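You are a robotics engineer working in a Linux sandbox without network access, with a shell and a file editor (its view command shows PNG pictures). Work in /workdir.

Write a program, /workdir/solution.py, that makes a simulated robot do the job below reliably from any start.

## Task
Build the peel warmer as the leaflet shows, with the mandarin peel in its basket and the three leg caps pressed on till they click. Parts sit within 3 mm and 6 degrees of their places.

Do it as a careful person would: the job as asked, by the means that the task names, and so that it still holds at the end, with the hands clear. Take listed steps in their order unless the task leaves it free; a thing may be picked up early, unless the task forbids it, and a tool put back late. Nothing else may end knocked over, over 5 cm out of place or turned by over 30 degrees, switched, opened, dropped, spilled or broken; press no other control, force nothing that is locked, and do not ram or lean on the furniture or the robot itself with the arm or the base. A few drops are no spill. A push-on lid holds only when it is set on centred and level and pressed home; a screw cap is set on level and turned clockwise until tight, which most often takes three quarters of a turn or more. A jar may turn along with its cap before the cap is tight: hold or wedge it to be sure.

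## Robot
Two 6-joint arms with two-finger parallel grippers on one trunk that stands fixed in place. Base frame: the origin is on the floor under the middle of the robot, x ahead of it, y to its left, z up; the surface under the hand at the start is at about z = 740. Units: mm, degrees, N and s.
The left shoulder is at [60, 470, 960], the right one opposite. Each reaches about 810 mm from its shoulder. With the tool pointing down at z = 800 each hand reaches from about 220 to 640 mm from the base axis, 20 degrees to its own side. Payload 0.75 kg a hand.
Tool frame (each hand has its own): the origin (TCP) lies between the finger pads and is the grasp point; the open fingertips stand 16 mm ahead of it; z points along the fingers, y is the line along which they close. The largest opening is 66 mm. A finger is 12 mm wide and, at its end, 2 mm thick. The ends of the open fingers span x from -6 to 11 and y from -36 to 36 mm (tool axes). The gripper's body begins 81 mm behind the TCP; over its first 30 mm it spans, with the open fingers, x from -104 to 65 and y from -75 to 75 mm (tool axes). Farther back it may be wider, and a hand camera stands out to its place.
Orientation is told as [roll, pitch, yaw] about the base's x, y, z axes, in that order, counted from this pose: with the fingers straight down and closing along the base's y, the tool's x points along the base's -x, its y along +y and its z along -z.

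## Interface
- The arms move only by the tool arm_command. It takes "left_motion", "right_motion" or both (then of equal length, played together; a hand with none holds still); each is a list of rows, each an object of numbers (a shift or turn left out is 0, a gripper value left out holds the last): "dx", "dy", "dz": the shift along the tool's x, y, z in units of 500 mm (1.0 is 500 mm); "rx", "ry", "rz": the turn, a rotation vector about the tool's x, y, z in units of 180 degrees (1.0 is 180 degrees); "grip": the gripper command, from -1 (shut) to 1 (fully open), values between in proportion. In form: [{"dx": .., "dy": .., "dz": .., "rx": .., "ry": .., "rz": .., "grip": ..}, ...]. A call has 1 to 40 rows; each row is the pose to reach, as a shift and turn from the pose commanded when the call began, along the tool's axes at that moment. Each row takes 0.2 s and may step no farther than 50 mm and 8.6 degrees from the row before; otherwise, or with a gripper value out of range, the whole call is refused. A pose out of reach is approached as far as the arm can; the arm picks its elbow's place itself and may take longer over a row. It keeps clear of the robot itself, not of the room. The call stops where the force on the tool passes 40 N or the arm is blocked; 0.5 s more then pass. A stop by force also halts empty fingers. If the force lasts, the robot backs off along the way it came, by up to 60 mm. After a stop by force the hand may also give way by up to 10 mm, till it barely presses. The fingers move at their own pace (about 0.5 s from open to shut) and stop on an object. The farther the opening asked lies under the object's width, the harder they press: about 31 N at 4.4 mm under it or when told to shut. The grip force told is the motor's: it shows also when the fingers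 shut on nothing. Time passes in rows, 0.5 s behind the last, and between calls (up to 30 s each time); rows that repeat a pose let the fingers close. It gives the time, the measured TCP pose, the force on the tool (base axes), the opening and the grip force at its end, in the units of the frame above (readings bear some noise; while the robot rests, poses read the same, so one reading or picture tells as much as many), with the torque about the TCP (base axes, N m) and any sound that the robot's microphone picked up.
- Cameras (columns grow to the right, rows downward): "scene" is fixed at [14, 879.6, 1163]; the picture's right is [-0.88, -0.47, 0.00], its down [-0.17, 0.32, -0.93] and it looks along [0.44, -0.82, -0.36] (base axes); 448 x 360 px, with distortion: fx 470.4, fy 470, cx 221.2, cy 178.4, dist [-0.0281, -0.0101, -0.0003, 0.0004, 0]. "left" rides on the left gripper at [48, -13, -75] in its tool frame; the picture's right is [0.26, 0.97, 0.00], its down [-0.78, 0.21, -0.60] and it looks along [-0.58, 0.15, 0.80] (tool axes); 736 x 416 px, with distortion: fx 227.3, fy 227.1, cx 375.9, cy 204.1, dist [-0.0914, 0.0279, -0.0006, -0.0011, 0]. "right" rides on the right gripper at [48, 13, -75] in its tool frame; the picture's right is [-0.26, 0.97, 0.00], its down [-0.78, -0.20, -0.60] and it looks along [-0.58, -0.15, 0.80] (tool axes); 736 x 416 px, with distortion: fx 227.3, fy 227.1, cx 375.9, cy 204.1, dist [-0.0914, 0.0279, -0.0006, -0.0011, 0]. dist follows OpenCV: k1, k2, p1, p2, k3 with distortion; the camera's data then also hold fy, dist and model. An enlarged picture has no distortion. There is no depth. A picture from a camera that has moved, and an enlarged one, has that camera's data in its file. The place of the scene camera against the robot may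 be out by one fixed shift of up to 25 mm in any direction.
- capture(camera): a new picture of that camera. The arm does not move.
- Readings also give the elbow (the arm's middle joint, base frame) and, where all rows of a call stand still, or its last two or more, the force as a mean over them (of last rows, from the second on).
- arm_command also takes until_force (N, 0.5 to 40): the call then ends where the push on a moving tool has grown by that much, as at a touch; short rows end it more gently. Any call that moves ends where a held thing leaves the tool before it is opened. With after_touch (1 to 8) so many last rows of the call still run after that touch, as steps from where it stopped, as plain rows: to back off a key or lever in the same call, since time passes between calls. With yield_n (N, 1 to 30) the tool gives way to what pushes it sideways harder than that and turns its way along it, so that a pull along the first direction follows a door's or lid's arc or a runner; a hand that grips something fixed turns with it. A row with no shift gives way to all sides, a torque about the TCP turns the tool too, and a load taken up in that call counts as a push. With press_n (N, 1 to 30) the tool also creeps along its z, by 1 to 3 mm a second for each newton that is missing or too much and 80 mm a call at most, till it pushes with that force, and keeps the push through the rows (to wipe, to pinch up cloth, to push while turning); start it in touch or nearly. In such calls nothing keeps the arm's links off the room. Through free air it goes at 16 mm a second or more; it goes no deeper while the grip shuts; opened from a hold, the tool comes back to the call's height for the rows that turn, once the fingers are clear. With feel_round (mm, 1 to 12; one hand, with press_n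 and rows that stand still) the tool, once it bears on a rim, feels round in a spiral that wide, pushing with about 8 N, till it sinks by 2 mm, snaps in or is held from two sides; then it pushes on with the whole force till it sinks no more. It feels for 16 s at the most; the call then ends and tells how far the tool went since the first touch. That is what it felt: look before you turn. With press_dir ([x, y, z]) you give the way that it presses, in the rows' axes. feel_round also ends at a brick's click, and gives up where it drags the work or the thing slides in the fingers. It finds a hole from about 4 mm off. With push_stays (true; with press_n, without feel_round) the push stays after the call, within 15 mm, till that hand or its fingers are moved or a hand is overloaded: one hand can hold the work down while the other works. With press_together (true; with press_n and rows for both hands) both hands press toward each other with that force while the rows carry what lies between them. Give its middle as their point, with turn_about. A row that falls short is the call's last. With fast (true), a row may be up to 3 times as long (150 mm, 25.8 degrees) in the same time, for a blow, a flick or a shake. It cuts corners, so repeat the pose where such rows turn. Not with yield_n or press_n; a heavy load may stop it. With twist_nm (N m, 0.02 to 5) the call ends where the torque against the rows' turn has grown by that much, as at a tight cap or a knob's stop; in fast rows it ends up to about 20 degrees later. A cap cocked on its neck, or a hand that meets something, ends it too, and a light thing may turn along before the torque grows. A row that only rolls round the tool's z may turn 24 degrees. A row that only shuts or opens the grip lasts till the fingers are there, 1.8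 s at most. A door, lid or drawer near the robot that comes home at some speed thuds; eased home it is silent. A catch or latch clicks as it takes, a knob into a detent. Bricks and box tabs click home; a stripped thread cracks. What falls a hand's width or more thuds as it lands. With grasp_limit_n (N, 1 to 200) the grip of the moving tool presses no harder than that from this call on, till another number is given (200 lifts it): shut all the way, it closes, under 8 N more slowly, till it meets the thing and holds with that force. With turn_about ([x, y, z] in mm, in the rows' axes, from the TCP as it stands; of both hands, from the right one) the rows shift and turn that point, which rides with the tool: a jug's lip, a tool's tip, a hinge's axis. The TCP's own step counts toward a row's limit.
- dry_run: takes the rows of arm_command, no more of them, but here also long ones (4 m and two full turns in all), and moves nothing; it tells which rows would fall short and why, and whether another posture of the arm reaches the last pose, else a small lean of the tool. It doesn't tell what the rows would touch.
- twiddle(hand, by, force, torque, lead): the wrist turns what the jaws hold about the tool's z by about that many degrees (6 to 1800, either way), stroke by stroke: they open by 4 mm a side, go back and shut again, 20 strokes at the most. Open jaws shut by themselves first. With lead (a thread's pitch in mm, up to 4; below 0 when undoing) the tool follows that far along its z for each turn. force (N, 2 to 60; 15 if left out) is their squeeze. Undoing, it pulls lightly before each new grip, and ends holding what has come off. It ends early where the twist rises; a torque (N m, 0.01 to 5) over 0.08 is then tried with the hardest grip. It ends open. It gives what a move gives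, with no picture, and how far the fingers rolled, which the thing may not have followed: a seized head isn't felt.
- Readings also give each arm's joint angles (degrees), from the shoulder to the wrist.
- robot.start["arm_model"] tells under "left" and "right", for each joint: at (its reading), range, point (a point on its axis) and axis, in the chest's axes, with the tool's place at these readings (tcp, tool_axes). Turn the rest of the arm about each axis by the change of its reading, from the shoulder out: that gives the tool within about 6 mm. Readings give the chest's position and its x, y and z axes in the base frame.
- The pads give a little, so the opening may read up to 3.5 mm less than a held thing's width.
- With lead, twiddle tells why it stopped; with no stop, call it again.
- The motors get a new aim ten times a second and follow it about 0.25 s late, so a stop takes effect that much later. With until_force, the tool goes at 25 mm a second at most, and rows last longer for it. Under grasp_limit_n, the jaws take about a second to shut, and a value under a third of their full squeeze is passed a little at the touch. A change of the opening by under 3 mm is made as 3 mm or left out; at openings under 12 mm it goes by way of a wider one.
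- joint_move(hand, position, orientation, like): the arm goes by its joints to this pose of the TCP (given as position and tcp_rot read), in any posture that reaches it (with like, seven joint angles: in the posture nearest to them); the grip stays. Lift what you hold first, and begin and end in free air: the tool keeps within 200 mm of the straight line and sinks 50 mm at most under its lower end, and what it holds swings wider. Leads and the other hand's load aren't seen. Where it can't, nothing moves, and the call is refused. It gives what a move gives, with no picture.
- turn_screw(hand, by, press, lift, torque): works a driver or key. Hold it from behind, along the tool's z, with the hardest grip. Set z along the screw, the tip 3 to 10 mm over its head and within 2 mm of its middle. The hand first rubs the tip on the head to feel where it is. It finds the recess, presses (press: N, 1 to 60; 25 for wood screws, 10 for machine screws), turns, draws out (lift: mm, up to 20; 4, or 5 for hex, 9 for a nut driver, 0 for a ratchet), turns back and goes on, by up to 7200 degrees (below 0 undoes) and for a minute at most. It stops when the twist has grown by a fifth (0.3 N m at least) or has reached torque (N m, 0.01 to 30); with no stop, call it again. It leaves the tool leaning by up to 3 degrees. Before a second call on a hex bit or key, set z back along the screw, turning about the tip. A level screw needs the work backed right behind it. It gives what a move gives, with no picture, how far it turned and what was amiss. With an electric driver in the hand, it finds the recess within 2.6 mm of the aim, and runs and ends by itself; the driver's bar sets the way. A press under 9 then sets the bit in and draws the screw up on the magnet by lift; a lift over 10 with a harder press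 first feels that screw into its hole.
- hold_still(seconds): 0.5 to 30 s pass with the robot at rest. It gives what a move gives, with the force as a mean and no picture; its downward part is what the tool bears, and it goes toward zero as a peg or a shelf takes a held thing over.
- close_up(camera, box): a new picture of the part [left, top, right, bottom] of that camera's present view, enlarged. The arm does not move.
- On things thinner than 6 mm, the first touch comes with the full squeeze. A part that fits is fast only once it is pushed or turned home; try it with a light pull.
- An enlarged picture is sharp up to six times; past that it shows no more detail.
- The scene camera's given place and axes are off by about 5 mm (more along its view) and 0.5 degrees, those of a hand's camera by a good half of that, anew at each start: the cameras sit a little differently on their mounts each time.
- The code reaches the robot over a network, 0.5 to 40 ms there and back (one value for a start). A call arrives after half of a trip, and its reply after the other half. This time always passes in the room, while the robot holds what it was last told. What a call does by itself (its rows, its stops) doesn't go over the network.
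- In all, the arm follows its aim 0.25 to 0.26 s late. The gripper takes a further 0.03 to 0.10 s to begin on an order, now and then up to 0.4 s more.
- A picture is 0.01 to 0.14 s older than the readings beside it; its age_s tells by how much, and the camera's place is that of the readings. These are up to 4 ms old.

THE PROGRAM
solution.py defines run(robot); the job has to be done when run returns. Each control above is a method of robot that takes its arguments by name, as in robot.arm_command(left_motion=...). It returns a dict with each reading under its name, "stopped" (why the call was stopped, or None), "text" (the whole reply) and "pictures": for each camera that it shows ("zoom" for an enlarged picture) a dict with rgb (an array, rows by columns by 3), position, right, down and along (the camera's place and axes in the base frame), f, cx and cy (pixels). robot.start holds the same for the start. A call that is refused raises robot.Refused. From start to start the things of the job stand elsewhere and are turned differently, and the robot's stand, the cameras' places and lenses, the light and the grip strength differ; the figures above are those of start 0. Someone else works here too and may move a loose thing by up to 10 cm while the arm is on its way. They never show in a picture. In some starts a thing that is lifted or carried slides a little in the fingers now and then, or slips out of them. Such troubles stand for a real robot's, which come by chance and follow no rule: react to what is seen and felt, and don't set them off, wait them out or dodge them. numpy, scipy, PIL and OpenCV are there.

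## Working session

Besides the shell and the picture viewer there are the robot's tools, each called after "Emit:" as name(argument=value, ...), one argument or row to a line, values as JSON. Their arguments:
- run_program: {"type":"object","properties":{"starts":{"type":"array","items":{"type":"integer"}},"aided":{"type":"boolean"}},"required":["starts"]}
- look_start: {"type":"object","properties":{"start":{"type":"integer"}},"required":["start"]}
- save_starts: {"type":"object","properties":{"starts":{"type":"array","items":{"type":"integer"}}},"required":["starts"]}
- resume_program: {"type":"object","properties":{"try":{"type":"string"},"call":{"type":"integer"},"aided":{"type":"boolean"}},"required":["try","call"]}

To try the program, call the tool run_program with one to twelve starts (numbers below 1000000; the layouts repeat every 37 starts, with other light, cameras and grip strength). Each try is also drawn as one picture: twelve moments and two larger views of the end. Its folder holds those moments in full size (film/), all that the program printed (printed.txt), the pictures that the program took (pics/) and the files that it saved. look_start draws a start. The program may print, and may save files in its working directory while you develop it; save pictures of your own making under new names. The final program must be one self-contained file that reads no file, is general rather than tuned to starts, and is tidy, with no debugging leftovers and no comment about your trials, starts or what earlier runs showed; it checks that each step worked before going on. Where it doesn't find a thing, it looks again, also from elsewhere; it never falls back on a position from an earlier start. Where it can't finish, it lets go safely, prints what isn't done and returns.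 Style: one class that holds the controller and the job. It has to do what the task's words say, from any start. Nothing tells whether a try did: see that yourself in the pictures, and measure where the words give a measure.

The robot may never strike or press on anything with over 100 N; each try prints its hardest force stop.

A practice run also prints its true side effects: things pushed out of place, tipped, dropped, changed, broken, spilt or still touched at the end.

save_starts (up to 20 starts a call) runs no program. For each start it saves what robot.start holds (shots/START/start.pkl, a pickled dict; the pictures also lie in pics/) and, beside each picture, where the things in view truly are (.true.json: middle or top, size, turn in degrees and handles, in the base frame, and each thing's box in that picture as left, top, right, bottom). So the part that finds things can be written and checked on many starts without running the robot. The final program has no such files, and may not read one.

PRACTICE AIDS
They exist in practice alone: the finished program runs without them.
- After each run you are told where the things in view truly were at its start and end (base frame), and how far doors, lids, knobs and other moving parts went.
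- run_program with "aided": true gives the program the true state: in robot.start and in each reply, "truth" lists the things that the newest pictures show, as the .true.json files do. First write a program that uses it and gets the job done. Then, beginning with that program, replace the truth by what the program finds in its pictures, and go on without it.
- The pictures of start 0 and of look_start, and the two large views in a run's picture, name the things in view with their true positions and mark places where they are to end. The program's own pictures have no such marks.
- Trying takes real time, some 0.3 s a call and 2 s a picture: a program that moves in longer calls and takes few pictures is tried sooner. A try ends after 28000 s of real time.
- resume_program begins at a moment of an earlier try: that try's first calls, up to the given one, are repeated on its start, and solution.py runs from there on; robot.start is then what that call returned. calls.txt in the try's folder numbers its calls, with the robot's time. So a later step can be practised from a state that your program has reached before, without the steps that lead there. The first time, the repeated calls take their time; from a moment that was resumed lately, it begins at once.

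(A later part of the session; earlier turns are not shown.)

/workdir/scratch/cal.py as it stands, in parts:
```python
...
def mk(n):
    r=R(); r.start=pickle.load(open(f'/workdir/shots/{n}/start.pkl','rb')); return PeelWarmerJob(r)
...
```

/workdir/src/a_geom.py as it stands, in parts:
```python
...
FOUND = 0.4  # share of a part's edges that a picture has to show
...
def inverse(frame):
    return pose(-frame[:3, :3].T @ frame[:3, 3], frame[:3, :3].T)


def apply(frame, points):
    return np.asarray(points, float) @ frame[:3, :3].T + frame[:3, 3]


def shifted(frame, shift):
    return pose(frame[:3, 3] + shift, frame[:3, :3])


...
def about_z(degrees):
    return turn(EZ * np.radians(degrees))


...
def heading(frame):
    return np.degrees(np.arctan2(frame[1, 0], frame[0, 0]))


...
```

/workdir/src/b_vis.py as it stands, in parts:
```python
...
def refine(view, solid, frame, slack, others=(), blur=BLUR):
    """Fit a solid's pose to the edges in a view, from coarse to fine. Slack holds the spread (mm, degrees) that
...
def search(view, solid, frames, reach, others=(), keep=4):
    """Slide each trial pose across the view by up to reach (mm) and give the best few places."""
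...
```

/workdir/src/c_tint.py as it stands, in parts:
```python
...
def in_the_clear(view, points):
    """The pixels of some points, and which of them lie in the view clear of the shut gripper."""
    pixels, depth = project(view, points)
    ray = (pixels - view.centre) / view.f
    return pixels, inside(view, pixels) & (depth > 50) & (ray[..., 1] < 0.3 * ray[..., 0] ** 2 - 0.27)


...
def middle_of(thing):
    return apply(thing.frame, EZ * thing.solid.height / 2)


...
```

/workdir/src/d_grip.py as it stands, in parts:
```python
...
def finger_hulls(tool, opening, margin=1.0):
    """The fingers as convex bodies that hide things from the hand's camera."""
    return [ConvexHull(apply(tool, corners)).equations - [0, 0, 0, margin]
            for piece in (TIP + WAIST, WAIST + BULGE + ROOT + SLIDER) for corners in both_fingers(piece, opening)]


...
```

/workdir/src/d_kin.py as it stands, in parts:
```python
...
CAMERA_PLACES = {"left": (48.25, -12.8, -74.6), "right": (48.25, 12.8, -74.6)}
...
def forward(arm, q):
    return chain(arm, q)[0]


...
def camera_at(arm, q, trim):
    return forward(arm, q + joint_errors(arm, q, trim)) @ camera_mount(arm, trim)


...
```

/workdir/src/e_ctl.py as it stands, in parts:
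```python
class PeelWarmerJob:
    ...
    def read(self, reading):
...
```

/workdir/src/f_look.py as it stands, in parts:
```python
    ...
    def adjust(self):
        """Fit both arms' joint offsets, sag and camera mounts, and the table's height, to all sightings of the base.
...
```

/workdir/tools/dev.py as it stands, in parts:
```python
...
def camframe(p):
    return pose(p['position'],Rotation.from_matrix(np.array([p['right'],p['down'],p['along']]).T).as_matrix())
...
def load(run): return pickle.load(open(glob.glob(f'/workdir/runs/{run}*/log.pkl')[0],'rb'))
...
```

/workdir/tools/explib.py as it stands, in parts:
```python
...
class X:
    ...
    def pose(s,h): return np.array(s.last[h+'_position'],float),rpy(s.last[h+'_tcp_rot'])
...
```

```bash
cd /workdir && grep -n "def in_the_clear" -A10 src/*.py; cat > scratch/cal2.py <<'E'
__name__='x'
exec(open('/workdir/scratch/cal.py').read())
from multiprocessing import get_context
def one(path):
    run=path.split('/')[-2]; n=int(run.split('start')[1])
    log=pickle.load(open(path,'rb')); j=mk(n%37); out=[]; seenh=[]
    for i,d in enumerate(log):
        if d['tag'] or 'survey' in d.get('stack',[]): break
        if d['call']!='close_up' or 'q' not in d or d['op']>10: continue
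        arm=j.arms[d['h']]
        if not hasattr(arm,'own'):
            # the mount of that start, from the picture's place and the logged joints
            p=list(d['pictures'].values())[0]; m=inverse(forward(arm,d['q']))@camframe(p); arm.mount=arm.eye=pose(CAMERA_PLACES[d['h']],m[:3,:3]); arm.own=1
        v=vw(d,camera_at(arm,d['q'],arm.trim)); v.fingers=finger_hulls(v.frame@inverse(d['cam'])@d['tool'],d['op'])
        first='rec' in d
        if first:
            r=d['rec'][2]
            if r is None or r[1]<=FOUND: continue
            if d['h'] in seenh: out.append('RESTART'); break
            seenh.append(d['h'])
            fit=Record(frame=v.frame@inverse(d['cam'])@r[0],found=r[1]); j.base.frame=pose([*fit.frame[:2,3],j.table],about_z(heading(fit.frame)))
        else:
            middle=middle_of(j.base)
            trials=[shifted(j.base.frame,(middle-v.frame[:3,3])*k) for k in (-.03,0,.03)]
            fit=max((refine(v,j.base.solid,t,(20,10)) for t in search(v,j.base.solid,trials,30)),key=lambda f:f.found)
        whole=in_the_clear(v,apply(fit.frame,j.base.solid.hull[:34]))[1].mean()
        if fit.found>FOUND:
            j.sightings.append((arm,d['q'],inverse(v.frame)@fit.frame)); m=j.adjust(); out.append(('|' if first else '')+f'{m:.1f}'+(f'({whole:.2f})' if whole<1 else ''))
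        else: out.append(f'x{fit.found:.2f}')
    res=np.abs(FIT[0].fun[:6*len(j.sightings)]).reshape(-1,6).max(1)
    return f"{run} {' '.join(out)}  worst#{res.argmax()}"
import __main__; __main__.one=one; one.__module__='__main__'
paths={}
for p in sorted(glob.glob('/workdir/runs/0[345]*/log.pkl')): paths[p.split('start')[1]]=p
with get_context('fork').Pool(2) as p:
    for s in p.imap(one,sorted(paths.values())): print(s,flush=True)
E
time OMP_NUM_THREADS=1 python3 scratch/cal2.py
```

```text
src/c_tint.py:20:def in_the_clear(view, points):
src/c_tint.py-21-    """The pixels of some points, and which of them lie in the view clear of the shut gripper."""
src/c_tint.py-22-    pixels, depth = project(view, points)
src/c_tint.py-23-    ray = (pixels - view.centre) / view.f
src/c_tint.py-24-    return pixels, inside(view, pixels) & (depth > 50) & (ray[..., 1] < 0.3 * ray[..., 0] ** 2 - 0.27)
src/c_tint.py-25-
src/c_tint.py-26-
src/c_tint.py-27-def well_seen(camera, points):
src/c_tint.py-28-    """Which points on the table a hand's camera would show well, with some room round them."""
src/c_tint.py-29-    local = apply(inverse(camera), points)
src/c_tint.py-30-    x, y = local[..., :2].T / np.maximum(local[..., 2], 1)
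032_start19 |0.9(0.65) 0.9(0.97) 0.9 1.4(0.97) 1.6 1.8 1.9(0.82) |1.9(0.76) 1.9 1.9 1.9 2.2 2.5(0.62) 2.5(0.82)  worst#11
032_start20 |1.0(0.88) 1.1 1.0 2.2(0.85) 2.4(0.94) 2.5 2.4 |2.4(0.62) 2.4 2.4 2.5 2.6(0.88) 2.7 2.8  worst#4
032_start24 |1.0(0.82) 1.4 1.5 2.2(0.91) 3.0(0.97) 3.3 2.5(0.88) |2.5 2.5 2.4 2.4 2.4 2.4 2.4(0.88)  worst#0
032_start26 |0.6(0.82) 1.5 1.6 2.4 2.5 2.3(0.97) 2.3(0.97) |2.3(0.85) 2.3 2.4 2.5 2.6 2.5(0.85) 2.5  worst#1
032_start27 |2.0(0.76) 2.3 2.4 2.3(0.85) 2.3 2.3(0.88) 2.3 |2.3(0.85) 2.3 2.3 2.3 2.3(0.85) 2.3 2.3  worst#3
032_start28 |0.5(0.97) 0.9(0.94) 1.3 1.3(0.97) 1.8 2.0(0.85) 2.1(0.79) |2.0 2.1 2.0 2.6 3.0(0.85) 2.9 2.8(0.82)  worst#3
032_start7 |1.0(0.74) 1.6 1.5 1.8(0.97) 2.5(0.97) 3.2 3.4 |3.4 3.4(0.88) 3.1 3.1 3.3 3.4(0.85) 3.5(0.94)  worst#1
032_start8 |0.1(0.82) 1.6 1.4 1.4 1.4 1.7(0.82) 1.8 |1.8(0.65) 1.7 3.6 3.8 3.7 4.6 4.6(0.94)  worst#7
033_start16 |0.3 1.3(0.94) 1.1 1.2 1.2(0.53) 1.9(0.97) 2.2 |2.2 2.2 2.2 2.3 2.2(0.85) 2.3(0.94) 2.2  worst#1
033_start18 |1.4(0.74) 1.8(0.97) 1.6 2.1 2.1 3.2(0.97) 3.3(0.97) |3.3(0.94) 3.4(0.94) 3.5 3.7 3.9 4.0(0.94) 4.0(0.91)  worst#5
033_start21 |1.2(0.82) 1.4 1.4 2.0(0.97) 1.8 1.8(0.91) 2.5(0.85) |2.5(0.68) 2.6 2.5 2.6 2.6(0.85) 2.8 2.9  worst#3
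033_start31 |0.5 1.4(0.94) 1.4 1.5 1.7(0.85) 1.7 1.9(0.79) |1.9 1.9 2.1 2.2(0.85) 2.3 2.3(0.94) 2.4  worst#1
033_start32 |0.5 0.7 1.1 2.4 3.0 3.0(0.85) 3.1(0.97) |3.1 3.1 3.4 3.4 3.5 3.5(0.85) 3.6(0.97)  worst#0
033_start33 |0.4 0.7(0.97) 1.1 1.1 1.6 1.8 1.8(0.88) |1.8 1.8 1.8 1.8 1.8(0.91) 1.8(0.79) 2.9(0.85)  worst#13
033_start34 |0.2(0.59) 1.0 2.0 1.7 1.7(0.85) 1.8(0.79) 1.8 |1.8(0.68) 1.8(0.97) 1.8 2.6 2.8 2.9(0.82) 2.8(0.82)  worst#10
033_start35 |0.3 0.8 1.0 1.0(0.97) 1.2 1.6 2.5(0.85) |2.4(0.74) 2.4 2.3 2.6 2.7 3.0 2.9  worst#8multiprocessing.pool.RemoteTraceback: 
"""
Traceback (most recent call last):
  File "/workdir/scratch/cal2.py", line 31, in one
    return f"{run} {' '.join(out)}  worst#{res.argmax()}"
                                           ~~~~~~~~~~^^
ValueError: attempt to get argmax of an empty sequence
"""

The above exception was the direct cause of the following exception:

Traceback (most recent call last):
  File "/workdir/scratch/cal2.py", line 36, in <module>
    for s in p.imap(one,sorted(paths.values())): print(s,flush=True)
             ~~~~~~^^^^^^^^^^^^^^^^^^^^^^^^^^^^
ValueError: attempt to get argmax of an empty sequence

real	1m31.736s
user	2m47.081s
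sys	0m1.635s
```

```bash
cd /workdir; ls; ls src tools scratch | head -120; wc -l src/*.py; grep -n "def " src/f_look.py
```

```text
__pycache__
pics
runs
scratch
shots
solution.py
src
start0
tools
scratch:
E_0_left.pkl
E_0_right.pkl
E_22_left.pkl
E_22_right.pkl
F.pkl
a.png
an1.py
an2.py
an3.py
an9.py
b.png
c1.py
cal.pkl
cal.py
cal2.py
chim.pkl
col.pkl
conf.py
d1.py
d2.py
d3.py
d4.py
d5.py
d6.py
d7.py
d8.py
e1.py
e2.py
e3.py
e4.py
e5.py
e6.py
f.py
f0.txt
f1.py
f1.txt
f2.py
f3.py
f4.py
f5.py
feas.py
final.py
final_039.py
fit_11.pkl
fit_17.pkl
fit_2.pkl
fit_23.pkl
fit_27.pkl
fit_29.pkl
fit_30.pkl
fit_36.pkl
fit_4.pkl
fit_5.pkl
fit_6.pkl
fit_7.pkl
g1.py
m29.png
m5.png
o.png
o1.txt
o2.txt
p1.py
p2.py
p3.py
q1.py
q10.py
q11.py
q12.py
q13.py
q14.py
q15.py
q16.py
q17.py
q2.py
q3.py
q4.py
q5.py
q6.py
q7.py
q8.py
q9.py
r_0_left.pkl
r_0_right.pkl
r_22_left.pkl
r_22_right.pkl
s1.py
s2.py
slips.py
sol_023.py
solution_048.py
src_039
src_048
src_before_tidy
t1.py
t2.py
t3.py
t4.py
t5.py
t6.py
thaw.py
thaw36.py
v1.py
v2.py
v3.py
v4.py
v5.py
x1.py
x10.py
x2.py
x3.py
x4.py
x5.py
x6.py
x7.py
x8.py
x9.py

src:
a_geom.py
  104 src/a_geom.py
  288 src/b_vis.py
   55 src/c_shapes.py
  173 src/c_tint.py
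   78 src/d_grip.py
  145 src/d_kin.py
  159 src/e_ctl.py
  350 src/f_look.py
  121 src/f_plan.py
  435 src/g_act.py
    4 src/h_run.py
 1912 total
4:    def photo(self, arm, point=None, radius=None):
18:    def adjust(self):
24:        def misfit(x):
39:    def find_fingers(self, arm):
50:    def others(self, thing):
53:    def close_look(self, arm, thing):
57:    def track(self, arm, thing, slack, strict=False):
82:    def move_base(self, frame):
90:    def overview(self, arm):
106:    def map_ground(self, view):
128:    def candidates(self, view, thing):
149:    def neighbours(self, thing, middle):
154:    def is_taken(self, thing, middle):
159:    def identify(self, arm, view, thing, middle):
187:    def colour_share(view, thing, frame):
191:    def look_over(self, arm, point, distances, turn_by=0, slope=0.55):
198:    def survey(self, arm):
217:    def lose(self, thing):
220:    def find(self, wanted):
244:    def inspect(self, thing):
266:    def glance(self, view, thing):
273:    def find_base_again(self, arm):
295:    def find_base(self, arm):
308:    def calibrate(self, arm):
329:    def get_ready(self):
```

```bash
cd /workdir; cat src/f_look.py
```

```text
    # ---- Looking

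    def photo(self, arm, point=None, radius=None):
        """A view from a hand's camera, enlarged around a point if one is given."""
        if point is None:
            picture = self.robot.capture(camera=arm.hand)["pictures"][arm.hand]
        else:
            box = zoom_box(self.robot.start["pictures"][arm.hand], camera_at(arm, arm.q, arm.trim), point, radius)
            picture = self.robot.close_up(camera=arm.hand, box=box)["pictures"]["zoom"]
        q = solve_joints(arm, self.picture_pose(picture) @ inverse(arm.mount))
        arm.bias += 0.15 * np.clip((forward(arm, q) - forward(arm, arm.q))[:3, 3], -1, 1)
        view = make_view(picture, camera_at(arm, q, arm.trim), finger_hulls(tool_at(arm, q), arm.width))
        view.q = q
        self.set_joints(arm, q)
        return view

    def adjust(self):
        """Fit both arms' joint offsets, sag and camera mounts, and the table's height, to all sightings of the base.
        Gives the worst misfit, as a multiple of what is to be expected."""
        spread = np.r_[np.tile(TRIM_SPREAD, 2), 5.0, 1e3, 1e3, 1e3]
        prior = np.r_[np.zeros(32), TABLE, self.base.frame[:2, 3], heading(self.base.frame)]

        def misfit(x):
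            trims, base = dict(left=x[:16], right=x[16:32]), pose([x[33], x[34], x[32]], about_z(x[35]))
            errors = []
            for arm, q, seen in self.sightings:
                frame = camera_at(arm, q, trims[arm.hand]) @ seen
                errors.append(twist_to(nearest_third(base, frame), frame) / SIGHTING_SPREAD)
            errors = np.ravel(errors)
            return np.r_[errors / (1 + (errors / 3) ** 2) ** 0.25, (x - prior) / spread]

        start = np.r_[self.arms["left"].trim, self.arms["right"].trim, self.table, prior[33:]]
        fit = least_squares(misfit, start, x_scale=np.minimum(spread, 5), max_nfev=15)
        self.arms["left"].trim, self.arms["right"].trim, self.table = fit.x[:16], fit.x[16:32], fit.x[32]
        self.base.frame = pose([fit.x[33], fit.x[34], self.table], about_z(fit.x[35]))
        return np.abs(fit.fun).max()

    def find_fingers(self, arm):
        """Measure where the camera sits against its own fingers."""
        view = self.photo(arm, apply(tool_at(arm, arm.q), 5 * EZ), 32)
        view.frame, view.fingers = arm.eye, ()
        wire = finger_wire(arm.opening, arm.eye[:3, 3])
        trials = search(view, wire, [pose(depth * EZ) for depth in (-5, 0, 5)], 13, keep=3)
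        fit = max((refine(view, wire, trial, (5, 0.5)) for trial in trials), key=lambda f: f.found)
        if fit.found > 0.55:
            arm.eye = inverse(fit.frame) @ arm.eye
        return fit.found > 0.55

    def others(self, thing):
        return [other for other in self.things if other is not thing]

    def close_look(self, arm, thing):
        """A view enlarged around a thing. The ragged peel is best fitted in a coarse one."""
        return self.photo(arm, middle_of(thing), ball_radius(thing.solid) * (3 if thing.kind == "peel" else 1) + 12)

    def track(self, arm, thing, slack, strict=False):
        """Measure the pose of a thing that is about where it is thought to be. Tells whether it was there."""
        body, others = thing, self.others(thing)
        if thing is self.base:
            body, others = self.assembly, [other for other in others if other.kind == "stand" or other.home is None]
        view = self.close_look(arm, body)
        fit = refine(view, body.solid, thing.frame, slack, others, (14,) + BLUR)
        if fit.found < 1.4 * FOUND:
            trials = [thing.frame]
            if thing is arm.held:
                tool = tool_at(arm, arm.q) @ pose(PAD * EZ)
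                droop = unit(np.cross(EY, thing.grip[:3, 2]))
                turns = [0.1 * k * EY for k in range(-6, 7)] + [0.07 * k * droop for k in (-2, -1, 1, 2)]
                trials = [tool @ pose(rotation=turn(vector)) @ inverse(tool) @ thing.frame for vector in turns]
            for trial in search(view, body.solid, trials, 12, others, keep=3):
                fit = max(fit, refine(view, body.solid, trial, slack, others), key=lambda f: f.found)
        if fit.found < FOUND * (0.7 if thing.kind in FAINT and not strict else 1) or fit.count < 20:
            return False
        thing.frame = fit.frame
        if thing is arm.held:
            thing.grip = inverse(tool_at(arm, arm.q)) @ fit.frame
        if thing is self.base:
            self.move_base(fit.frame)
        return True

    def move_base(self, frame):
        self.base.frame = frame
        for thing in self.parts:
            if thing.home is not None:
                thing.frame = frame @ thing.home

    # ---- Finding things

    def overview(self, arm):
        """A wide view with its materials, the table's part of it, and the places on the table that it shows well."""
        view = self.photo(arm)
        places = GRID[::2, ::2].reshape(-1, 3) + self.table * EZ
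        wood = wood_colour(view, places)
        arm.wood = arm.wood if wood is None else wood
        if arm.wood is None:
            raise RuntimeError("the table is not in view")
        view.materials = material_maps(view, arm.wood)
        view.floor = view.materials["wood"] + view.materials["board"]
        view.table = table_mask(view.floor)
        pixels, seen = in_the_clear(view, places)
        near = np.linalg.norm(places - view.frame[:3, 3], axis=1) < 1.45 * (view.frame[2, 3] - self.table) + 30
        view.places = places[seen & near][sample(view.table, pixels[seen & near][None])[0] > 0.5]
        return view

    def map_ground(self, view):
        """Note where a view shows bare table, where boards, and where the foot of the leaflet."""
        cells = GRID + self.table * EZ
        pixels, seen = in_the_clear(view, cells)
        seen &= np.linalg.norm(cells - view.frame[:3, 3], axis=2) < 1.5 * (view.frame[2, 3] - self.table)
        board = sample(view.materials["board"], project(view, cells + BOARD * EZ)[0]) > 0.5
        wood = sample(view.materials["wood"] * view.table, pixels) > 0.5
        self.ground[seen] = np.where(board, BOARD, np.where(wood, 0, np.nan))[seen]
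        self.relief = relief_of(self.ground)
        across = GRID[0, np.isfinite(self.ground).sum(axis=0) > 40, 1]
        self.span = across.min(initial=self.span[0]), across.max(initial=self.span[1])
        white = np.uint8(seen & (sample(view.materials["white"] * view.table, pixels) > 0.5))
        white[GRID[..., 0] < self.base.frame[0, 3] + self.base.solid.radius] = 0
        white = cv2.morphologyEx(white, cv2.MORPH_OPEN, np.ones((3, 3)))
        _, labels, stats, _ = cv2.connectedComponentsWithStats(white)
        for label in 1 + np.flatnonzero((stats[1:, 4] * CELL ** 2 > 4000) & (stats[1:, 2] * CELL > 110)):
            paper = GRID[labels == label]
            foot = paper[paper[:, 0] < paper[:, 0].min() + 30]
            x, right, left = self.leaflet or (np.inf, np.inf, -np.inf)
            if foot[:, 0].min() < x + 30 and abs(np.median(foot[:, 1]) - self.base.frame[1, 3]) < 250:
                self.leaflet = min(x, foot[:, 0].min()), min(right, foot[:, 1].min()), max(left, foot[:, 1].max())

    def candidates(self, view, thing):
        """The likeliest places for the middle of a missing part, by its colour and size, or by its glass rim."""
        chances, free = sum(view.materials[name] for name in thing.materials), view.floor.copy()
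        for other in self.things:
            covered = silhouette(view, other)
            free[covered] = 1
            if other.kind != "stand" and not (thing.fallen and other.kind in ("base", "ring")):
                chances[covered] = 0
        solid, near, found = thing.solid, cv2.blur(chances, (15, 15)), []
        lying = attitudes(thing.kind, True)[1][0][:36:2] if thing.kind == "leg" and thing.fallen else []
        for rotation in [np.eye(3)] + lying if len(view.places) else []:
            places = view.places + EZ * (BOARD / 2 + max(abs(rotation[2, 2]) * solid.height / 2, 8))
            if solid.clear:
                found += best_places(places, rim_likeness(view, solid, places) - 0.25, solid.radius + 25)
            if thing.kind != "ring":
                places = places[sample(near, project(view, places)[0][None])[0] > 0.02]
            if len(places) and (thing.fallen or not solid.clear):
                found += best_places(places, likeness(view, chances, free, solid, rotation, places), solid.radius + 25)
        found.sort(key=lambda candidate: -candidate[0])
        return [place for score, place in found[:3] if score > 0.1]

    def neighbours(self, thing, middle):
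        """The other parts that a part with its middle at some place would be over, under or inside."""
        return [other for other in self.others(thing) if other.kind != "stand" and np.linalg.norm(
            (middle_of(other) - middle)[:2]) < max(17, 0.7 * (other.solid.radius + thing.solid.radius))]

    def is_taken(self, thing, middle):
        """Whether a missing part cannot be at some place. Only one that has been handled can be on another."""
        return thing.frame is None and any(other.kind == thing.kind or not thing.fallen
                                           for other in self.neighbours(thing, middle))

    def identify(self, arm, view, thing, middle):
        """Look closely at a place, and take the part to be there if its outline and its colour fit."""
        if self.is_taken(thing, middle):
            return False
        solid, size = thing.solid, ball_radius(thing.solid)
        reach, least = 10 + 0.3 * size, FOUND * (0.85 if thing.kind in FAINT else 1)
        if thing.frame is None:
            reach = max(reach, 10 + 0.8 * solid.radius)
            least = FOUND + (0.13 if solid.clear and self.neighbours(thing, middle) else 0)
        close = self.photo(arm, middle, size * (3 if thing.kind == "peel" else 1) + max(20, 0.6 * reach))
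        depths, heights = (0.94, 1, 1.06) if reach > 30 else (1,), (-12, 175 if thing.fallen else 30)
        on_top = thing.kind in NESTED and middle[2] > self.table + 80
        fit = recognise(close, thing.kind, middle, reach, self.others(thing), thing.fallen and not on_top, depths,
                        self.table + np.array(heights))
        if fit is None or fit.found < least or self.is_taken(thing, apply(fit.frame, EZ * solid.height / 2)):
            return False
        share = self.colour_share(view, thing, fit.frame)[0]
        if share < 0.15 and not solid.clear:
            return False
        thing.frame, thing.share = fit.frame, share
        off_base = np.linalg.norm((fit.frame - self.base.frame)[:2, 3]) > self.base.solid.radius
        if thing.kind == "leg" and tilt_of(fit.frame) < 10 and off_base:
            self.stands = [stand for stand in self.stands if np.linalg.norm((stand.frame - fit.frame)[:2, 3]) > 30]
            foot = pose([*fit.frame[:2, 3], self.table + BOARD])
            self.stands.append(Record(kind="stand", solid=SHAPES["stand"], frame=foot))
        return True

    @staticmethod
    def colour_share(view, thing, frame):
        chances = sum(view.materials[name] for name in thing.materials)
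        return np.ravel(coverage(view, chances, apply(frame, thing.solid.skin)[None]))

    def look_over(self, arm, point, distances, turn_by=0, slope=0.55):
        """Go to where a point is seen from above, at a slope, and survey the table round it."""
        wanted = about_z(bearing(arm, point) + turn_by) @ unit([slope, 0, -1])
        self.go_look(arm, self.viewpoints(arm, point, distances, leans=range(-30, 51, 10)),
                     lambda o: o.strain + angle(o.sight, wanted) / 5)
        return self.survey(arm)

    def survey(self, arm):
        """Take a wide view: map the ground, notice what has gone, and find what is missing."""
        if arm.opening:
            self.set_fingers(arm, 0)
        view = self.overview(arm)
        self.map_ground(view)
        loose = [thing for thing in self.parts if thing.home is None]
        for thing in loose:
            if thing.frame is not None and well_seen(view.frame, middle_of(thing)):
                share, seen = self.colour_share(view, thing, thing.frame)
                if seen == 1 and share < 0.4 * thing.share and not self.identify(arm, view, thing, middle_of(thing)):
                    self.lose(thing)
        tried = set()
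        for thing in sorted(loose, key=lambda thing: -thing.solid.radius):
            if thing.frame is None and thing.kind not in tried:
                if not any(self.identify(arm, view, thing, place) for place in self.candidates(view, thing)):
                    tried.add(thing.kind)
        return view

    def lose(self, thing):
        thing.last, thing.frame = middle_of(thing), None

    def find(self, wanted):
        """Survey the table until the parts are found, always where it has been searched least, and first round
        where they were last seen."""
        area, lookouts = SEARCH_AREA + self.table * EZ, []
        need = 1.0 + sum(30 * (np.linalg.norm((area - thing.last)[:, :2], axis=1) < 130)
                         for thing in wanted if thing.last is not None) + 2 * (area[:, 0] < self.base.frame[0, 3] + 120)
        for arm, x, y in product(self.arms.values(), range(280, 641, 90), range(0, 521, 130)):
            point = np.array([x, y * np.sign(arm.shoulder[1]), self.table])
            for option in self.viewpoints(arm, point, (350 - wanted[0].attempts % 4 * 30,), range(-50, 51, 25),
                                          range(-30, 31, 15)):
                option.arm, option.shows = arm, well_seen(option.tool @ arm.eye, area)
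                lookouts.append(option)
        for _ in range(14):
            if all(thing.frame is not None for thing in wanted):
                break
            lookouts.sort(key=lambda o: need[o.shows].sum() / (12 + o.strain))
            while self.clearance(lookouts[-1].arm, lookouts[-1].tool) < 28:
                lookouts.pop()
            best = lookouts.pop()
            need[best.shows] *= 0.1
            self.travel(best.arm, best.tool)
            self.survey(best.arm)
        return all(thing.frame is not None for thing in wanted)

    def inspect(self, thing):
        """Find a part if need be, and measure it and its neighbours from near by. Gives the arm that looked."""
        for look in range(4):
            if thing.frame is None and not self.find([thing]):
                break
            middle = middle_of(thing)
            arm = self.arm_for(middle)
            view = self.look_over(arm, middle, (220, 250, 300), *LOOKS[(thing.attempts + look) % len(LOOKS)])
            if thing.frame is None:
                continue
            for other in self.others(thing):
                if other.kind != "stand" and np.linalg.norm(middle_of(other) - middle) < 130 + other.solid.radius:
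                    self.glance(view, other)
            if self.identify(arm, view, thing, middle_of(thing)):
                hull = apply(thing.frame, thing.solid.hull)
                self.dip = np.clip(self.dip + (self.table + self.ground_at(hull) - hull[:, 2]).max(), 0, 6)
                return arm
            if look in (1, 2):
                self.lose(thing)
        thing.fallen = True
        raise RuntimeError("it is not to be seen")

    def glance(self, view, thing):
        """Correct the place of a loose thing by a wide view."""
        if thing.home is None:
            fit = refine(view, thing.solid, thing.frame, (3, 0.5), self.others(thing), (4, 3, 2, 1.3))
            if fit.found > 0.5 and fit.count > 15:
                thing.frame = fit.frame

    def find_base_again(self, arm):
        """Step back to measure the base, with all that is on it. If it has been moved, look round for it."""
        body, middle, start = self.assembly, middle_of(self.assembly), arm.q
        options = self.viewpoints(arm, middle, (220, 260))
        self.go_look(arm, options, lambda o: o.strain + 6 * np.linalg.norm(o.q - start))
        for turn_by in (0, 35, -35, None):
            if self.track(arm, self.base, (3, 0.5)):
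                self.base.last = None
                return
            if turn_by is not None:
                self.base.last = middle
                options = self.viewpoints(arm, middle, (330, 380), [turn_by])
                self.go_look(arm, options, lambda o: o.strain + 10 * o.sight[2])
                view, others = self.photo(arm, middle, 190), [arm.held] * bool(arm.held)
                trials = [body.frame @ pose(rotation=about_z(a)) for a in range(-60, 60, 12)]
                fits = [refine(view, body.solid, trial, (15, 4), others)
                        for trial in search(view, body.solid, trials, 110, others)]
                for fit in sorted(fits, key=lambda f: f.found):
                    if fit.found > FOUND:
                        self.move_base(fit.frame)
        raise RuntimeError("the base is not to be seen")

    def find_base(self, arm):
        """Look for the base before the arm's errors are known. Gives the view and the fit."""
        for x, y in ((490, 0), (400, 0), (580, 0), (490, 150), (490, -150)):
            point = np.array([x, y, self.table])
            self.go_look(arm, self.viewpoints(arm, point, (380,)), lambda o: o.strain + 5 * o.sight[2])
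            self.base.frame = None
            for place in self.candidates(self.overview(arm), self.base):
                view = self.photo(arm, place, 130)
                fit = recognise(view, "base", place, 30, depths=(0.92, 0.96, 1, 1.04, 1.08))
                if fit is not None and fit.found > FOUND:
                    return view, fit
        raise RuntimeError("the base is not to be seen")

    def calibrate(self, arm):
        """Sight the base from all round, to learn where the arm truly is. Tells whether the sightings agree."""
        view, fit = self.find_base(arm)
        self.base.frame, visited = pose([*fit.frame[:2, 3], self.table], about_z(heading(fit.frame))), []
        while True:
            visited.append(view.q)
            if fit is not None and fit.found > FOUND:
                self.sightings.append((arm, view.q, inverse(view.frame) @ fit.frame))
                if self.adjust() > 6.5:
                    return False
            if len(visited) == 7:
                return sum(seen is arm for seen, *_ in self.sightings) >= 5
            middle, lowest = middle_of(self.base), self.table + (210 if len(visited) < 2 else 165)
            options = self.viewpoints(arm, middle, (230, 280, 340), range(-40, 41, 20), range(10, 51, 10), (-50, 0, 50))
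            options = [o for o in options if o.tool[2, 3] > lowest and o.strain < 2.5]
            self.go_look(arm, options, lambda o: o.strain - novelty(o.q, visited))
            view = self.photo(arm, middle, 110)
            trials = [shifted(self.base.frame, (middle - view.frame[:3, 3]) * k) for k in (-0.03, 0, 0.03)]
            fit = max((refine(view, self.base.solid, trial, (20, 10))
                       for trial in search(view, self.base.solid, trials, 30)), key=lambda f: f.found, default=None)

    def get_ready(self):
        for arm in self.arms.values():
            self.take_aim(arm)
        for arm in self.arms.values():
            self.park(arm)
        for arm in self.arms.values():
            self.set_fingers(arm, 40)
            for x, y in ((400, 450), (450, 300), (330, 0)):
                point = np.array([x, y * np.sign(arm.shoulder[1]), self.table])
                self.go_look(arm, self.viewpoints(arm, point, (380,)), lambda o: o.strain + 5 * o.sight[2])
                if self.find_fingers(arm):
                    break
            else:
                raise RuntimeError("the fingers are not to be seen")
            self.set_fingers(arm, 0)
        for _ in range(4):
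            if all(self.calibrate(arm) for arm in self.arms.values()):
                return
            self.sightings, self.table = [], TABLE
            for arm in self.arms.values():
                arm.trim = np.zeros(16)
        raise RuntimeError("the sightings of the base do not agree")
```

```bash
cd /workdir; cat src/a_geom.py src/b_vis.py
```

```text
"""Builds the peel warmer in the leaflet's order.

Each arm first learns its own errors by sighting the base from several sides. The parts are found by their colours
and measured by fitting their outlines in the hands' cameras. Each is then picked up, measured in the fingers, lined
up over its seat, lowered by feel and checked; a part that slips, falls or has been moved is looked for again.
Lengths are in mm, and poses are 4 by 4 matrices in the robot's base frame.
"""
from itertools import product
from types import SimpleNamespace as Record

import cv2
import numpy as np
from scipy.ndimage import distance_transform_edt
from scipy.optimize import least_squares
from scipy.spatial import ConvexHull
from scipy.spatial.transform import Rotation

TABLE = 740.0  # about the height of the table
BOARD = 8.0  # thickness of the boards that the parts come on
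CELL = 2.0  # size of a cell of the table's map
GRID = np.stack(np.meshgrid(np.arange(200, 800, CELL), np.arange(-800, 800, CELL), [0], indexing="ij"), -1)[:, :, 0]
SEARCH_AREA = GRID[20:250:10, 85:-85:10].reshape(-1, 3)
FOUND = 0.4  # share of a part's edges that a picture has to show
FAINT = ("chimney", "peel")  # parts with weak or ragged edges
ROLLERS = ("holder", "tealight", "cap")  # parts that may be laid on their side
REVERSIBLE = ("chimney", "peel")  # parts that are the same either way up
NESTED = ("pot", "basket", "lid")  # parts that sit in one another, each with some play
DEPTH_BIAS = 1.5  # by how much the fitted outline of a nested part lies too far from the camera
# Bearings and slopes from which to look at a part, and sideways shifts with which to try a seat.
LOOKS = ((0, 0.55), (45, 0.7), (-45, 0.7), (0, 0.3), (0, 0.9), (80, 0.5), (-80, 0.5))
SEARCH_PATTERN = ((0, 0), (0, 0), (1.3, 0.8), (-1.3, 0.8), (0, -1.5), (0, 2.7), (-2.3, -1.4), (2.3, -1.4))


# ---- Geometry

EX, EY, EZ = np.eye(3)


def unit(v):
    v = np.asarray(v, float)
    return v / np.maximum(np.linalg.norm(v, axis=-1, keepdims=True), 1e-9)


def turn(vector):
    """Rotation matrix of a rotation vector (radians)."""
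    return cv2.Rodrigues(np.asarray(vector, float))[0]


def turn_vector(matrix):
    return Rotation.from_matrix(matrix).as_rotvec()


def angle(a, b):
    return np.degrees(np.arccos(np.clip(unit(a) @ unit(b), -1, 1)))


def pose(position=(0, 0, 0), rotation=np.eye(3)):
    result = np.eye(4)
    result[:3, :3], result[:3, 3] = rotation, position
    return result


def inverse(frame):
    return pose(-frame[:3, :3].T @ frame[:3, 3], frame[:3, :3].T)


def apply(frame, points):
    return np.asarray(points, float) @ frame[:3, :3].T + frame[:3, 3]


def shifted(frame, shift):
    return pose(frame[:3, 3] + shift, frame[:3, :3])


def nudged(frame, twist):
    """A frame shifted by twist[:3] and turned about its origin by twist[3:]."""
    return pose(frame[:3, 3] + twist[:3], turn(twist[3:]) @ frame[:3, :3])


def twist_to(start, goal):
    return np.r_[goal[:3, 3] - start[:3, 3], turn_vector(goal[:3, :3] @ start[:3, :3].T)]


def about_y(radians):
    return turn(EY * radians)


def about_z(degrees):
    return turn(EZ * np.radians(degrees))


def angle_of(frame):
    return np.degrees(np.linalg.norm(turn_vector(frame[:3, :3])))


def heading(frame):
    return np.degrees(np.arctan2(frame[1, 0], frame[0, 0]))


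def nearest_third(frame, other):
    """Of the three like-looking turns of a frame about its axis, the one nearest to another frame."""
    return frame @ pose(rotation=about_z(120 * np.round(heading(inverse(frame) @ other) / 120)))




# ---- Fitting solids to pictures

BLUR = (8, 5, 3, 2, 1.3, 1.0)  # pixels


def shape(*lathes, clear=False):
    """A solid made of lathes: each is a list of axis places and a closed, anticlockwise
    (radius, height) outline. A third number in a corner weighs its edge in pictures."""
    faces, corners = [], []
    for places, outline in lathes:
        points = np.array([p[:2] for p in outline], float)
        ahead = np.roll(points, -1, axis=0)
        normal = unit((ahead - points)[:, ::-1] * [1, -1])
        for place in places:
            for k, corner in enumerate(outline):
                if points[k, 0] > 0 or ahead[k, 0] > 0:
                    faces.append([*place, *points[k], *ahead[k], *normal[k]])
                if points[k, 0] > 0:
                    weight = corner[2] if len(corner) > 2 else 0.0
                    corners.append([*place, *points[k], *normal[k - 1], *normal[k], weight])
    faces = np.array(faces)
    radius = (np.hypot(faces[:, 0], faces[:, 1]) + faces[:, 2]).max()
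    hull = [(x + r * np.cos(a), y + r * np.sin(a), z) for x, y, r, z, *_ in corners for a in np.arange(0, 6.2, 0.39)]
    return Record(faces=faces, corners=np.array(corners), hull=np.array(hull), skin=skin(faces), wire=None,
                  members=(), clear=clear, radius=radius, height=faces[:, 3].max())


def compound(members):
    """A solid made of other solids, each with its pose."""
    height = max(at[2, 3] + solid.height for solid, at in members)
    return Record(members=members, radius=members[0][0].radius, height=height)


def ball_radius(solid):
    """The radius of a ball that holds a solid."""
    return np.hypot(solid.radius, solid.height / 2)


def skin(faces, count=40):
    """Points spread evenly over the top and the sides of a solid."""
    ox, oy, r0, z0, r1, z1 = faces[faces[:, 7] > -0.5].T[:6]
    area = np.r_[0, np.cumsum(np.hypot(r1 - r0, z1 - z0) * (r0 + r1))]
    share, k = np.modf(np.interp((np.arange(count) + 0.5) / count * area[-1], area, np.arange(len(area))))
    k, phi = k.astype(int), 2.4 * np.arange(count)
    r = r0[k] + share * (r1 - r0)[k]
    return np.c_[ox[k] + r * np.cos(phi), oy[k] + r * np.sin(phi), z0[k] + share * (z1 - z0)[k]]


def hidden_by_solid(solid, frame, points, eye):
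    """Which points a solid hides from the eye: rays against the cones of its faces."""
    local = inverse(frame)
    points, eye = apply(local, points), apply(local, eye)
    length = np.linalg.norm(eye - points, axis=1)[:, None]
    ray = (eye - points) / length
    passing = np.linalg.norm(np.cross(ray, eye - EZ * solid.height / 2), axis=1) < ball_radius(solid)
    points, length, ray = points[passing], length[passing], ray[passing]
    ox, oy, r0, z0, r1, z1 = solid.faces.T[:6]
    dr, dz = r1 - r0, z1 - z0
    x, y, z = points[:, :1] - ox, points[:, 1:2] - oy, points[:, 2:] - z0
    vx, vy, vz = ray[:, :1], ray[:, 1:2], ray[:, 2:]
    edge = r0 * dz + z * dr
    a = (vx * vx + vy * vy) * dz * dz - (vz * dr) ** 2 + 1e-12
    b = (x * vx + y * vy) * dz * dz - edge * vz * dr
    c = (x * x + y * y) * dz * dz - edge * edge
    root = np.sqrt(np.maximum(b * b - a * c, 0))
    hidden = np.zeros(len(points), bool)
    for t in ((-b - root) / a, (-b + root) / a):
        u, w = np.hypot(x + t * vx, y + t * vy) - r0, z + t * vz
        along = (u * dr + w * dz) / (dr * dr + dz * dz)
        on_face = (np.abs(u * dz - w * dr) < 1e-3 * np.hypot(dr, dz)) & (along >= 0) & (along <= 1)
        hidden |= (on_face & (t > 0.8) & (t < length)).any(axis=1)
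    passing[passing] = hidden
    return passing


def hidden_by_hull(planes, points, eye):
    """Which points a convex body (rows of n.x + d <= 0) hides from the eye."""
    start = points @ planes[:, :3].T + planes[:, 3]
    slope = (eye - points) @ planes[:, :3].T + 1e-12
    t = -start / slope
    enter = np.where(slope < 0, t, 0).max(axis=1)
    return np.maximum(enter, 0) < np.minimum(np.where(slope > 0, t, 1).min(axis=1), 1)


def outline(solid, frame, eye, spacing):
    """Points, tangents and weights along the edges that a solid shows to the eye,
    in the solid's frame. Nothing of a clear solid hides its own edges."""
    if solid.wire:
        return solid.wire
    local_eye = apply(inverse(frame), eye)
    points, tangents, weights = [], [], []
    for ox, oy, r, z, ar, az, br, bz, crease in solid.corners:
        phi = np.linspace(0, 2 * np.pi, max(12, int(2 * np.pi * r / spacing)), endpoint=False)
        out = np.c_[np.cos(phi), np.sin(phi), 0 * phi]
        ring = out * r + [ox, oy, z]
        sight = local_eye - ring
        radial = (sight * out).sum(axis=1)
        first, second = ar * radial + az * sight[:, 2] > 0, br * radial + bz * sight[:, 2] > 0
        convex = ar * bz - az * br > 0
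        weight = np.where(first != second, float(convex), crease * (first | solid.clear))
        points.append(ring)
        tangents.append(np.c_[-out[:, 1], out[:, 0], 0 * phi])
        weights.append(weight)
    for ox, oy, r0, z0, r1, z1, nr, nz in solid.faces[solid.faces[:, 6] > 0.05]:
        x, y, z = local_eye - [ox, oy, z0]
        cosine = (r0 - nz * z / nr) / max(np.hypot(x, y), 1e-6)
        count = int(round(np.hypot(r1 - r0, z1 - z0) / spacing))
        if abs(cosine) < 1 and count:
            for phi in np.arctan2(y, x) + np.arccos(cosine) * np.array([-1, 1]):
                out = np.array([np.cos(phi), np.sin(phi), 0])
                step = out * (r1 - r0) + EZ * (z1 - z0)
                points.append(out * r0 + [ox, oy, z0] + (np.arange(count)[:, None] + 0.5) / count * step)
                tangents.append(np.tile(unit(step), (count, 1)))
                weights.append(np.ones(count))
    points, tangents, weights = (np.concatenate(x) for x in (points, tangents, weights))
    keep = weights > 0
    if not solid.clear:
        keep[keep] = ~hidden_by_solid(solid, np.eye(4), points[keep], local_eye)
    return points[keep], tangents[keep], weights[keep]


def project(view, points):
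    """Pixels and depths of points in a view."""
    local = (np.asarray(points, float) - view.frame[:3, 3]) @ view.frame[:3, :3]
    depth = np.maximum(local[..., 2:], 1.0)
    return local[..., :2] / depth * view.f + view.centre, local[..., 2]


def inside(view, pixels, margin=3):
    size = np.array(view.rgb.shape[1::-1])
    return ((pixels > margin) & (pixels < size - 1 - margin)).all(axis=-1)


def visible_edges(view, solid, frame, spacing, others=()):
    """The outline of a solid, less what lies outside the view or behind other things."""
    if solid.members:
        members = [Record(solid=member, at=at, frame=frame @ at) for member, at in solid.members]
        edges = []
        for member in members:
            points, tangents, weights = visible_edges(view, member.solid, member.frame, spacing,
                                                      [*others, *(m for m in members if m is not member)])
            edges.append((apply(member.at, points), tangents @ member.at[:3, :3].T, weights))
        return [np.concatenate(column) for column in zip(*edges)]
    eye = view.frame[:3, 3]
    points, tangents, weights = outline(solid, frame, eye, spacing)
    world = apply(frame, points)
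    pixels, depth = project(view, world)
    keep = inside(view, pixels) & (depth > 20)
    for planes in view.fingers:
        keep &= ~hidden_by_hull(planes, world, eye)
    for other in others:
        if keep.any() and not other.solid.clear:
            keep[keep] = ~hidden_by_solid(other.solid, other.frame, world[keep], eye)
    return points[keep], tangents[keep], weights[keep]


def sample(image, pixels):
    pixels = pixels.astype(np.float32)
    return cv2.remap(image, pixels[..., 0], pixels[..., 1], cv2.INTER_LINEAR, borderMode=cv2.BORDER_REPLICATE)


def edge_normals(view, world, tangents):
    pixels = project(view, world)[0]
    along = unit(project(view, world + 0.1 * tangents)[0] - pixels)
    return pixels, along[:, ::-1] * [1, -1]


def edge_peaks(view, pixels, normals, reach):
    """Offsets and strengths (0 to 1) of the colour steps on each point's normal."""
    offsets = np.arange(-reach - 2, reach + 3.0)
    line = pixels[:, None] + offsets[:, None] * normals[:, None]
    along = (normals[:, ::-1] * [1, -1])[:, None]
    strips = [sample(view.smooth, line + k * along) for k in (-2, -1, 0, 1, 2)]
    profile = np.mean(strips, axis=0)
    step = np.linalg.norm(profile[:, 2:] - profile[:, :-2], axis=2)
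    sideways = np.linalg.norm(strips[3] + strips[4] - strips[0] - strips[1], axis=2)[:, 2:-2] / 3
    before, here, after = step[:, :-2], step[:, 1:-1], step[:, 2:]
    noise = view.noise * (profile[:, 2:-2].mean(axis=2) + 25)
    peak = (here > before) & (here >= after) & (here > 0.5 * noise)
    exact = offsets[2:-2] + 0.5 * (before - after) / np.minimum(before - 2 * here + after, -1e-9) * peak
    return exact, peak * here ** 2 / (here ** 2 + noise ** 2 + 9 * sideways ** 2)


def twist_rows(view, world, origin, normals):
    """How far each point's picture moves along its normal with a twist about the origin."""
    pixels, depth = project(view, world)
    rays = (pixels - view.centre) / view.f
    pull = np.c_[normals, -(normals * rays).sum(axis=1)] @ view.frame[:3, :3].T * (view.f / depth)[:, None]
    return np.c_[pull, np.cross(world - origin, pull)]


def refine(view, solid, frame, slack, others=(), blur=BLUR):
    """Fit a solid's pose to the edges in a view, from coarse to fine. Slack holds the spread (mm, degrees) that
    the starting pose is trusted to. Gives the pose, the share of its edges that were found, and their count."""
    start, prior = frame, np.diag(1 / np.repeat([slack[0], np.radians(slack[1])], 3) ** 2)
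    for sigma in blur:
        scale = view.f / np.linalg.norm(frame[:3, 3] - view.frame[:3, 3])
        points, tangents, weights = visible_edges(view, solid, frame, 5 / scale, others)
        if len(points) <= 12:
            return Record(frame=start, found=0.0, count=0)
        pixels, normals = edge_normals(view, apply(frame, points), tangents @ frame[:3, :3].T)
        offsets, strength = edge_peaks(view, pixels, normals, int(2.5 * sigma + 2))
        for _ in range(4):
            world = apply(frame, points)
            gaps = offsets - ((project(view, world)[0] - pixels) * normals).sum(axis=1)[:, None]
            match = strength * np.exp(-0.5 * (gaps / sigma) ** 2)
            total = match.sum(axis=1)
            trust = weights * total / (total + 0.25) / (4 * sigma) ** 2
            rows = twist_rows(view, world, frame[:3, 3], normals)
            pull = rows.T @ (trust * (match * gaps).sum(axis=1) / (total + 1e-9)) + prior @ twist_to(frame, start)
            frame = nudged(frame, np.linalg.solve(prior + rows.T @ (rows * trust[:, None]), pull))
    return Record(frame=frame, found=weights @ match.max(axis=1) / weights.sum(), count=weights.sum())


def make_view(picture, frame, fingers=()):
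    """A picture without distortion, ready for edge search."""
    rgb = np.ascontiguousarray(picture["rgb"])
    if "dist" in picture:
        lens = np.array([[picture["f"], 0, picture["cx"]], [0, picture["fy"], picture["cy"]], [0, 0, 1]])
        plain = lens.copy()
        plain[1, 1] = picture["f"]
        rgb = cv2.undistort(rgb, lens, np.asarray(picture["dist"]), None, plain)
    smooth = cv2.GaussianBlur(rgb.astype(np.float32), (0, 0), 0.8)
    tone = np.log(smooth + 25)
    grain = np.median(np.linalg.norm(tone[::4, 2::4] - tone[::4, :-2:4], axis=2))
    return Record(rgb=rgb, smooth=smooth, tone=tone, noise=max(0.025, 2.0 * grain), frame=frame, f=picture["f"],
                  centre=np.array([picture["cx"], picture["cy"]]), fingers=fingers)


def zoom_box(picture, camera, point, radius):
    """The part of a camera's wide picture that holds a ball."""
    centre = apply(inverse(camera), point)
    side = unit(np.cross(centre, EY))
    ring = [centre + radius * turn(unit(centre) * a) @ side for a in np.arange(12) * np.pi / 6]
    lens = np.array([[picture["f"], 0, picture["cx"]], [0, picture["fy"], picture["cy"]], [0, 0, 1]])
    pixels = cv2.projectPoints(np.array(ring), np.zeros(3), np.zeros(3), lens, np.asarray(picture["dist"]))[0][:, 0]
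    size = np.array(picture["rgb"].shape[1::-1], float)
    half = size / 2 * np.clip((np.ptp(pixels, axis=0) / size).max(), 1 / 6, 1)
    middle = np.clip((pixels.min(axis=0) + pixels.max(axis=0)) / 2, half, size - half)
    return [int(round(x)) for x in np.r_[middle - half, middle + half]]


def edge_maps(view, shrink, spread):
    """For eight directions, how well an edge with that normal lies near each pixel of a shrunk view."""
    tone = cv2.GaussianBlur(view.tone, (0, 0), 0.4 * shrink) if shrink > 1 else view.tone
    gx, gy = (cv2.Sobel(tone, cv2.CV_32F, *d, scale=0.25 * max(1, 0.6 * shrink)) for d in ((1, 0), (0, 1)))
    size = (tone.shape[1] // shrink, tone.shape[0] // shrink)
    xx, xy, yy = (cv2.resize(m.sum(axis=2)[:size[1] * shrink, :size[0] * shrink], size, interpolation=cv2.INTER_AREA)
                  for m in (gx * gx, gx * gy, gy * gy))
    power = xx + yy + 1e-9
    maps = []
    for phi in np.arange(8) * np.pi / 8:
        across = (xx * np.cos(phi) ** 2 + 2 * xy * np.cos(phi) * np.sin(phi) + yy * np.sin(phi) ** 2) / power
        match = (across ** 6 * power / (power + (2 * view.noise) ** 2)).astype(np.float32)
        maps.append(cv2.GaussianBlur(match, (0, 0), spread))
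    maps = np.array(maps)
    return maps - 0.7 * maps.mean(axis=0)


def search(view, solid, frames, reach, others=(), keep=4):
    """Slide each trial pose across the view by up to reach (mm) and give the best few places."""
    eye = view.frame[:3, 3]
    distance = np.linalg.norm(frames[0][:3, 3] - eye)
    shrink = int(np.clip(round(view.f / distance * solid.radius / 45), 1, 4))
    maps = edge_maps(view, shrink, 1.0)
    cell = shrink * distance / view.f
    half = int(reach / cell) + 1
    padded = np.pad(maps, ((0, 0), (half, half), (half, half)))
    results = []
    for frame in frames:
        points, tangents, weights = visible_edges(view, solid, frame, 3 * cell, others)
        if len(points) < 12:
            continue
        pixels, normals = edge_normals(view, apply(frame, points), tangents @ frame[:3, :3].T)
        bins = np.round(np.arctan2(normals[:, 1], normals[:, 0]) * 8 / np.pi).astype(int) % 8
        cells = np.minimum(((pixels + 0.5) / shrink).astype(int), np.array(maps.shape[:0:-1]) - 1)
        score = np.zeros((2 * half + 1, 2 * half + 1), np.float32)
        for (u, v), k, weight in zip(cells, bins, weights):
            score += weight * padded[k, v:v + 2 * half + 1, u:u + 2 * half + 1]
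        v, u = np.unravel_index(score.argmax(), score.shape)
        middle = apply(frame, EZ * solid.height / 2)
        pixel = project(view, middle)[0] + shrink * np.array([u - half, v - half])
        ray = view.frame[:3, :3] @ np.r_[(pixel - view.centre) / view.f, 1]
        moved = shifted(frame, eye + ray * project(view, middle)[1] - middle)
        results.append((score.max() / (weights.sum() + 10), moved))
    return [frame for _, frame in sorted(results, key=lambda r: -r[0])[:keep]]
```

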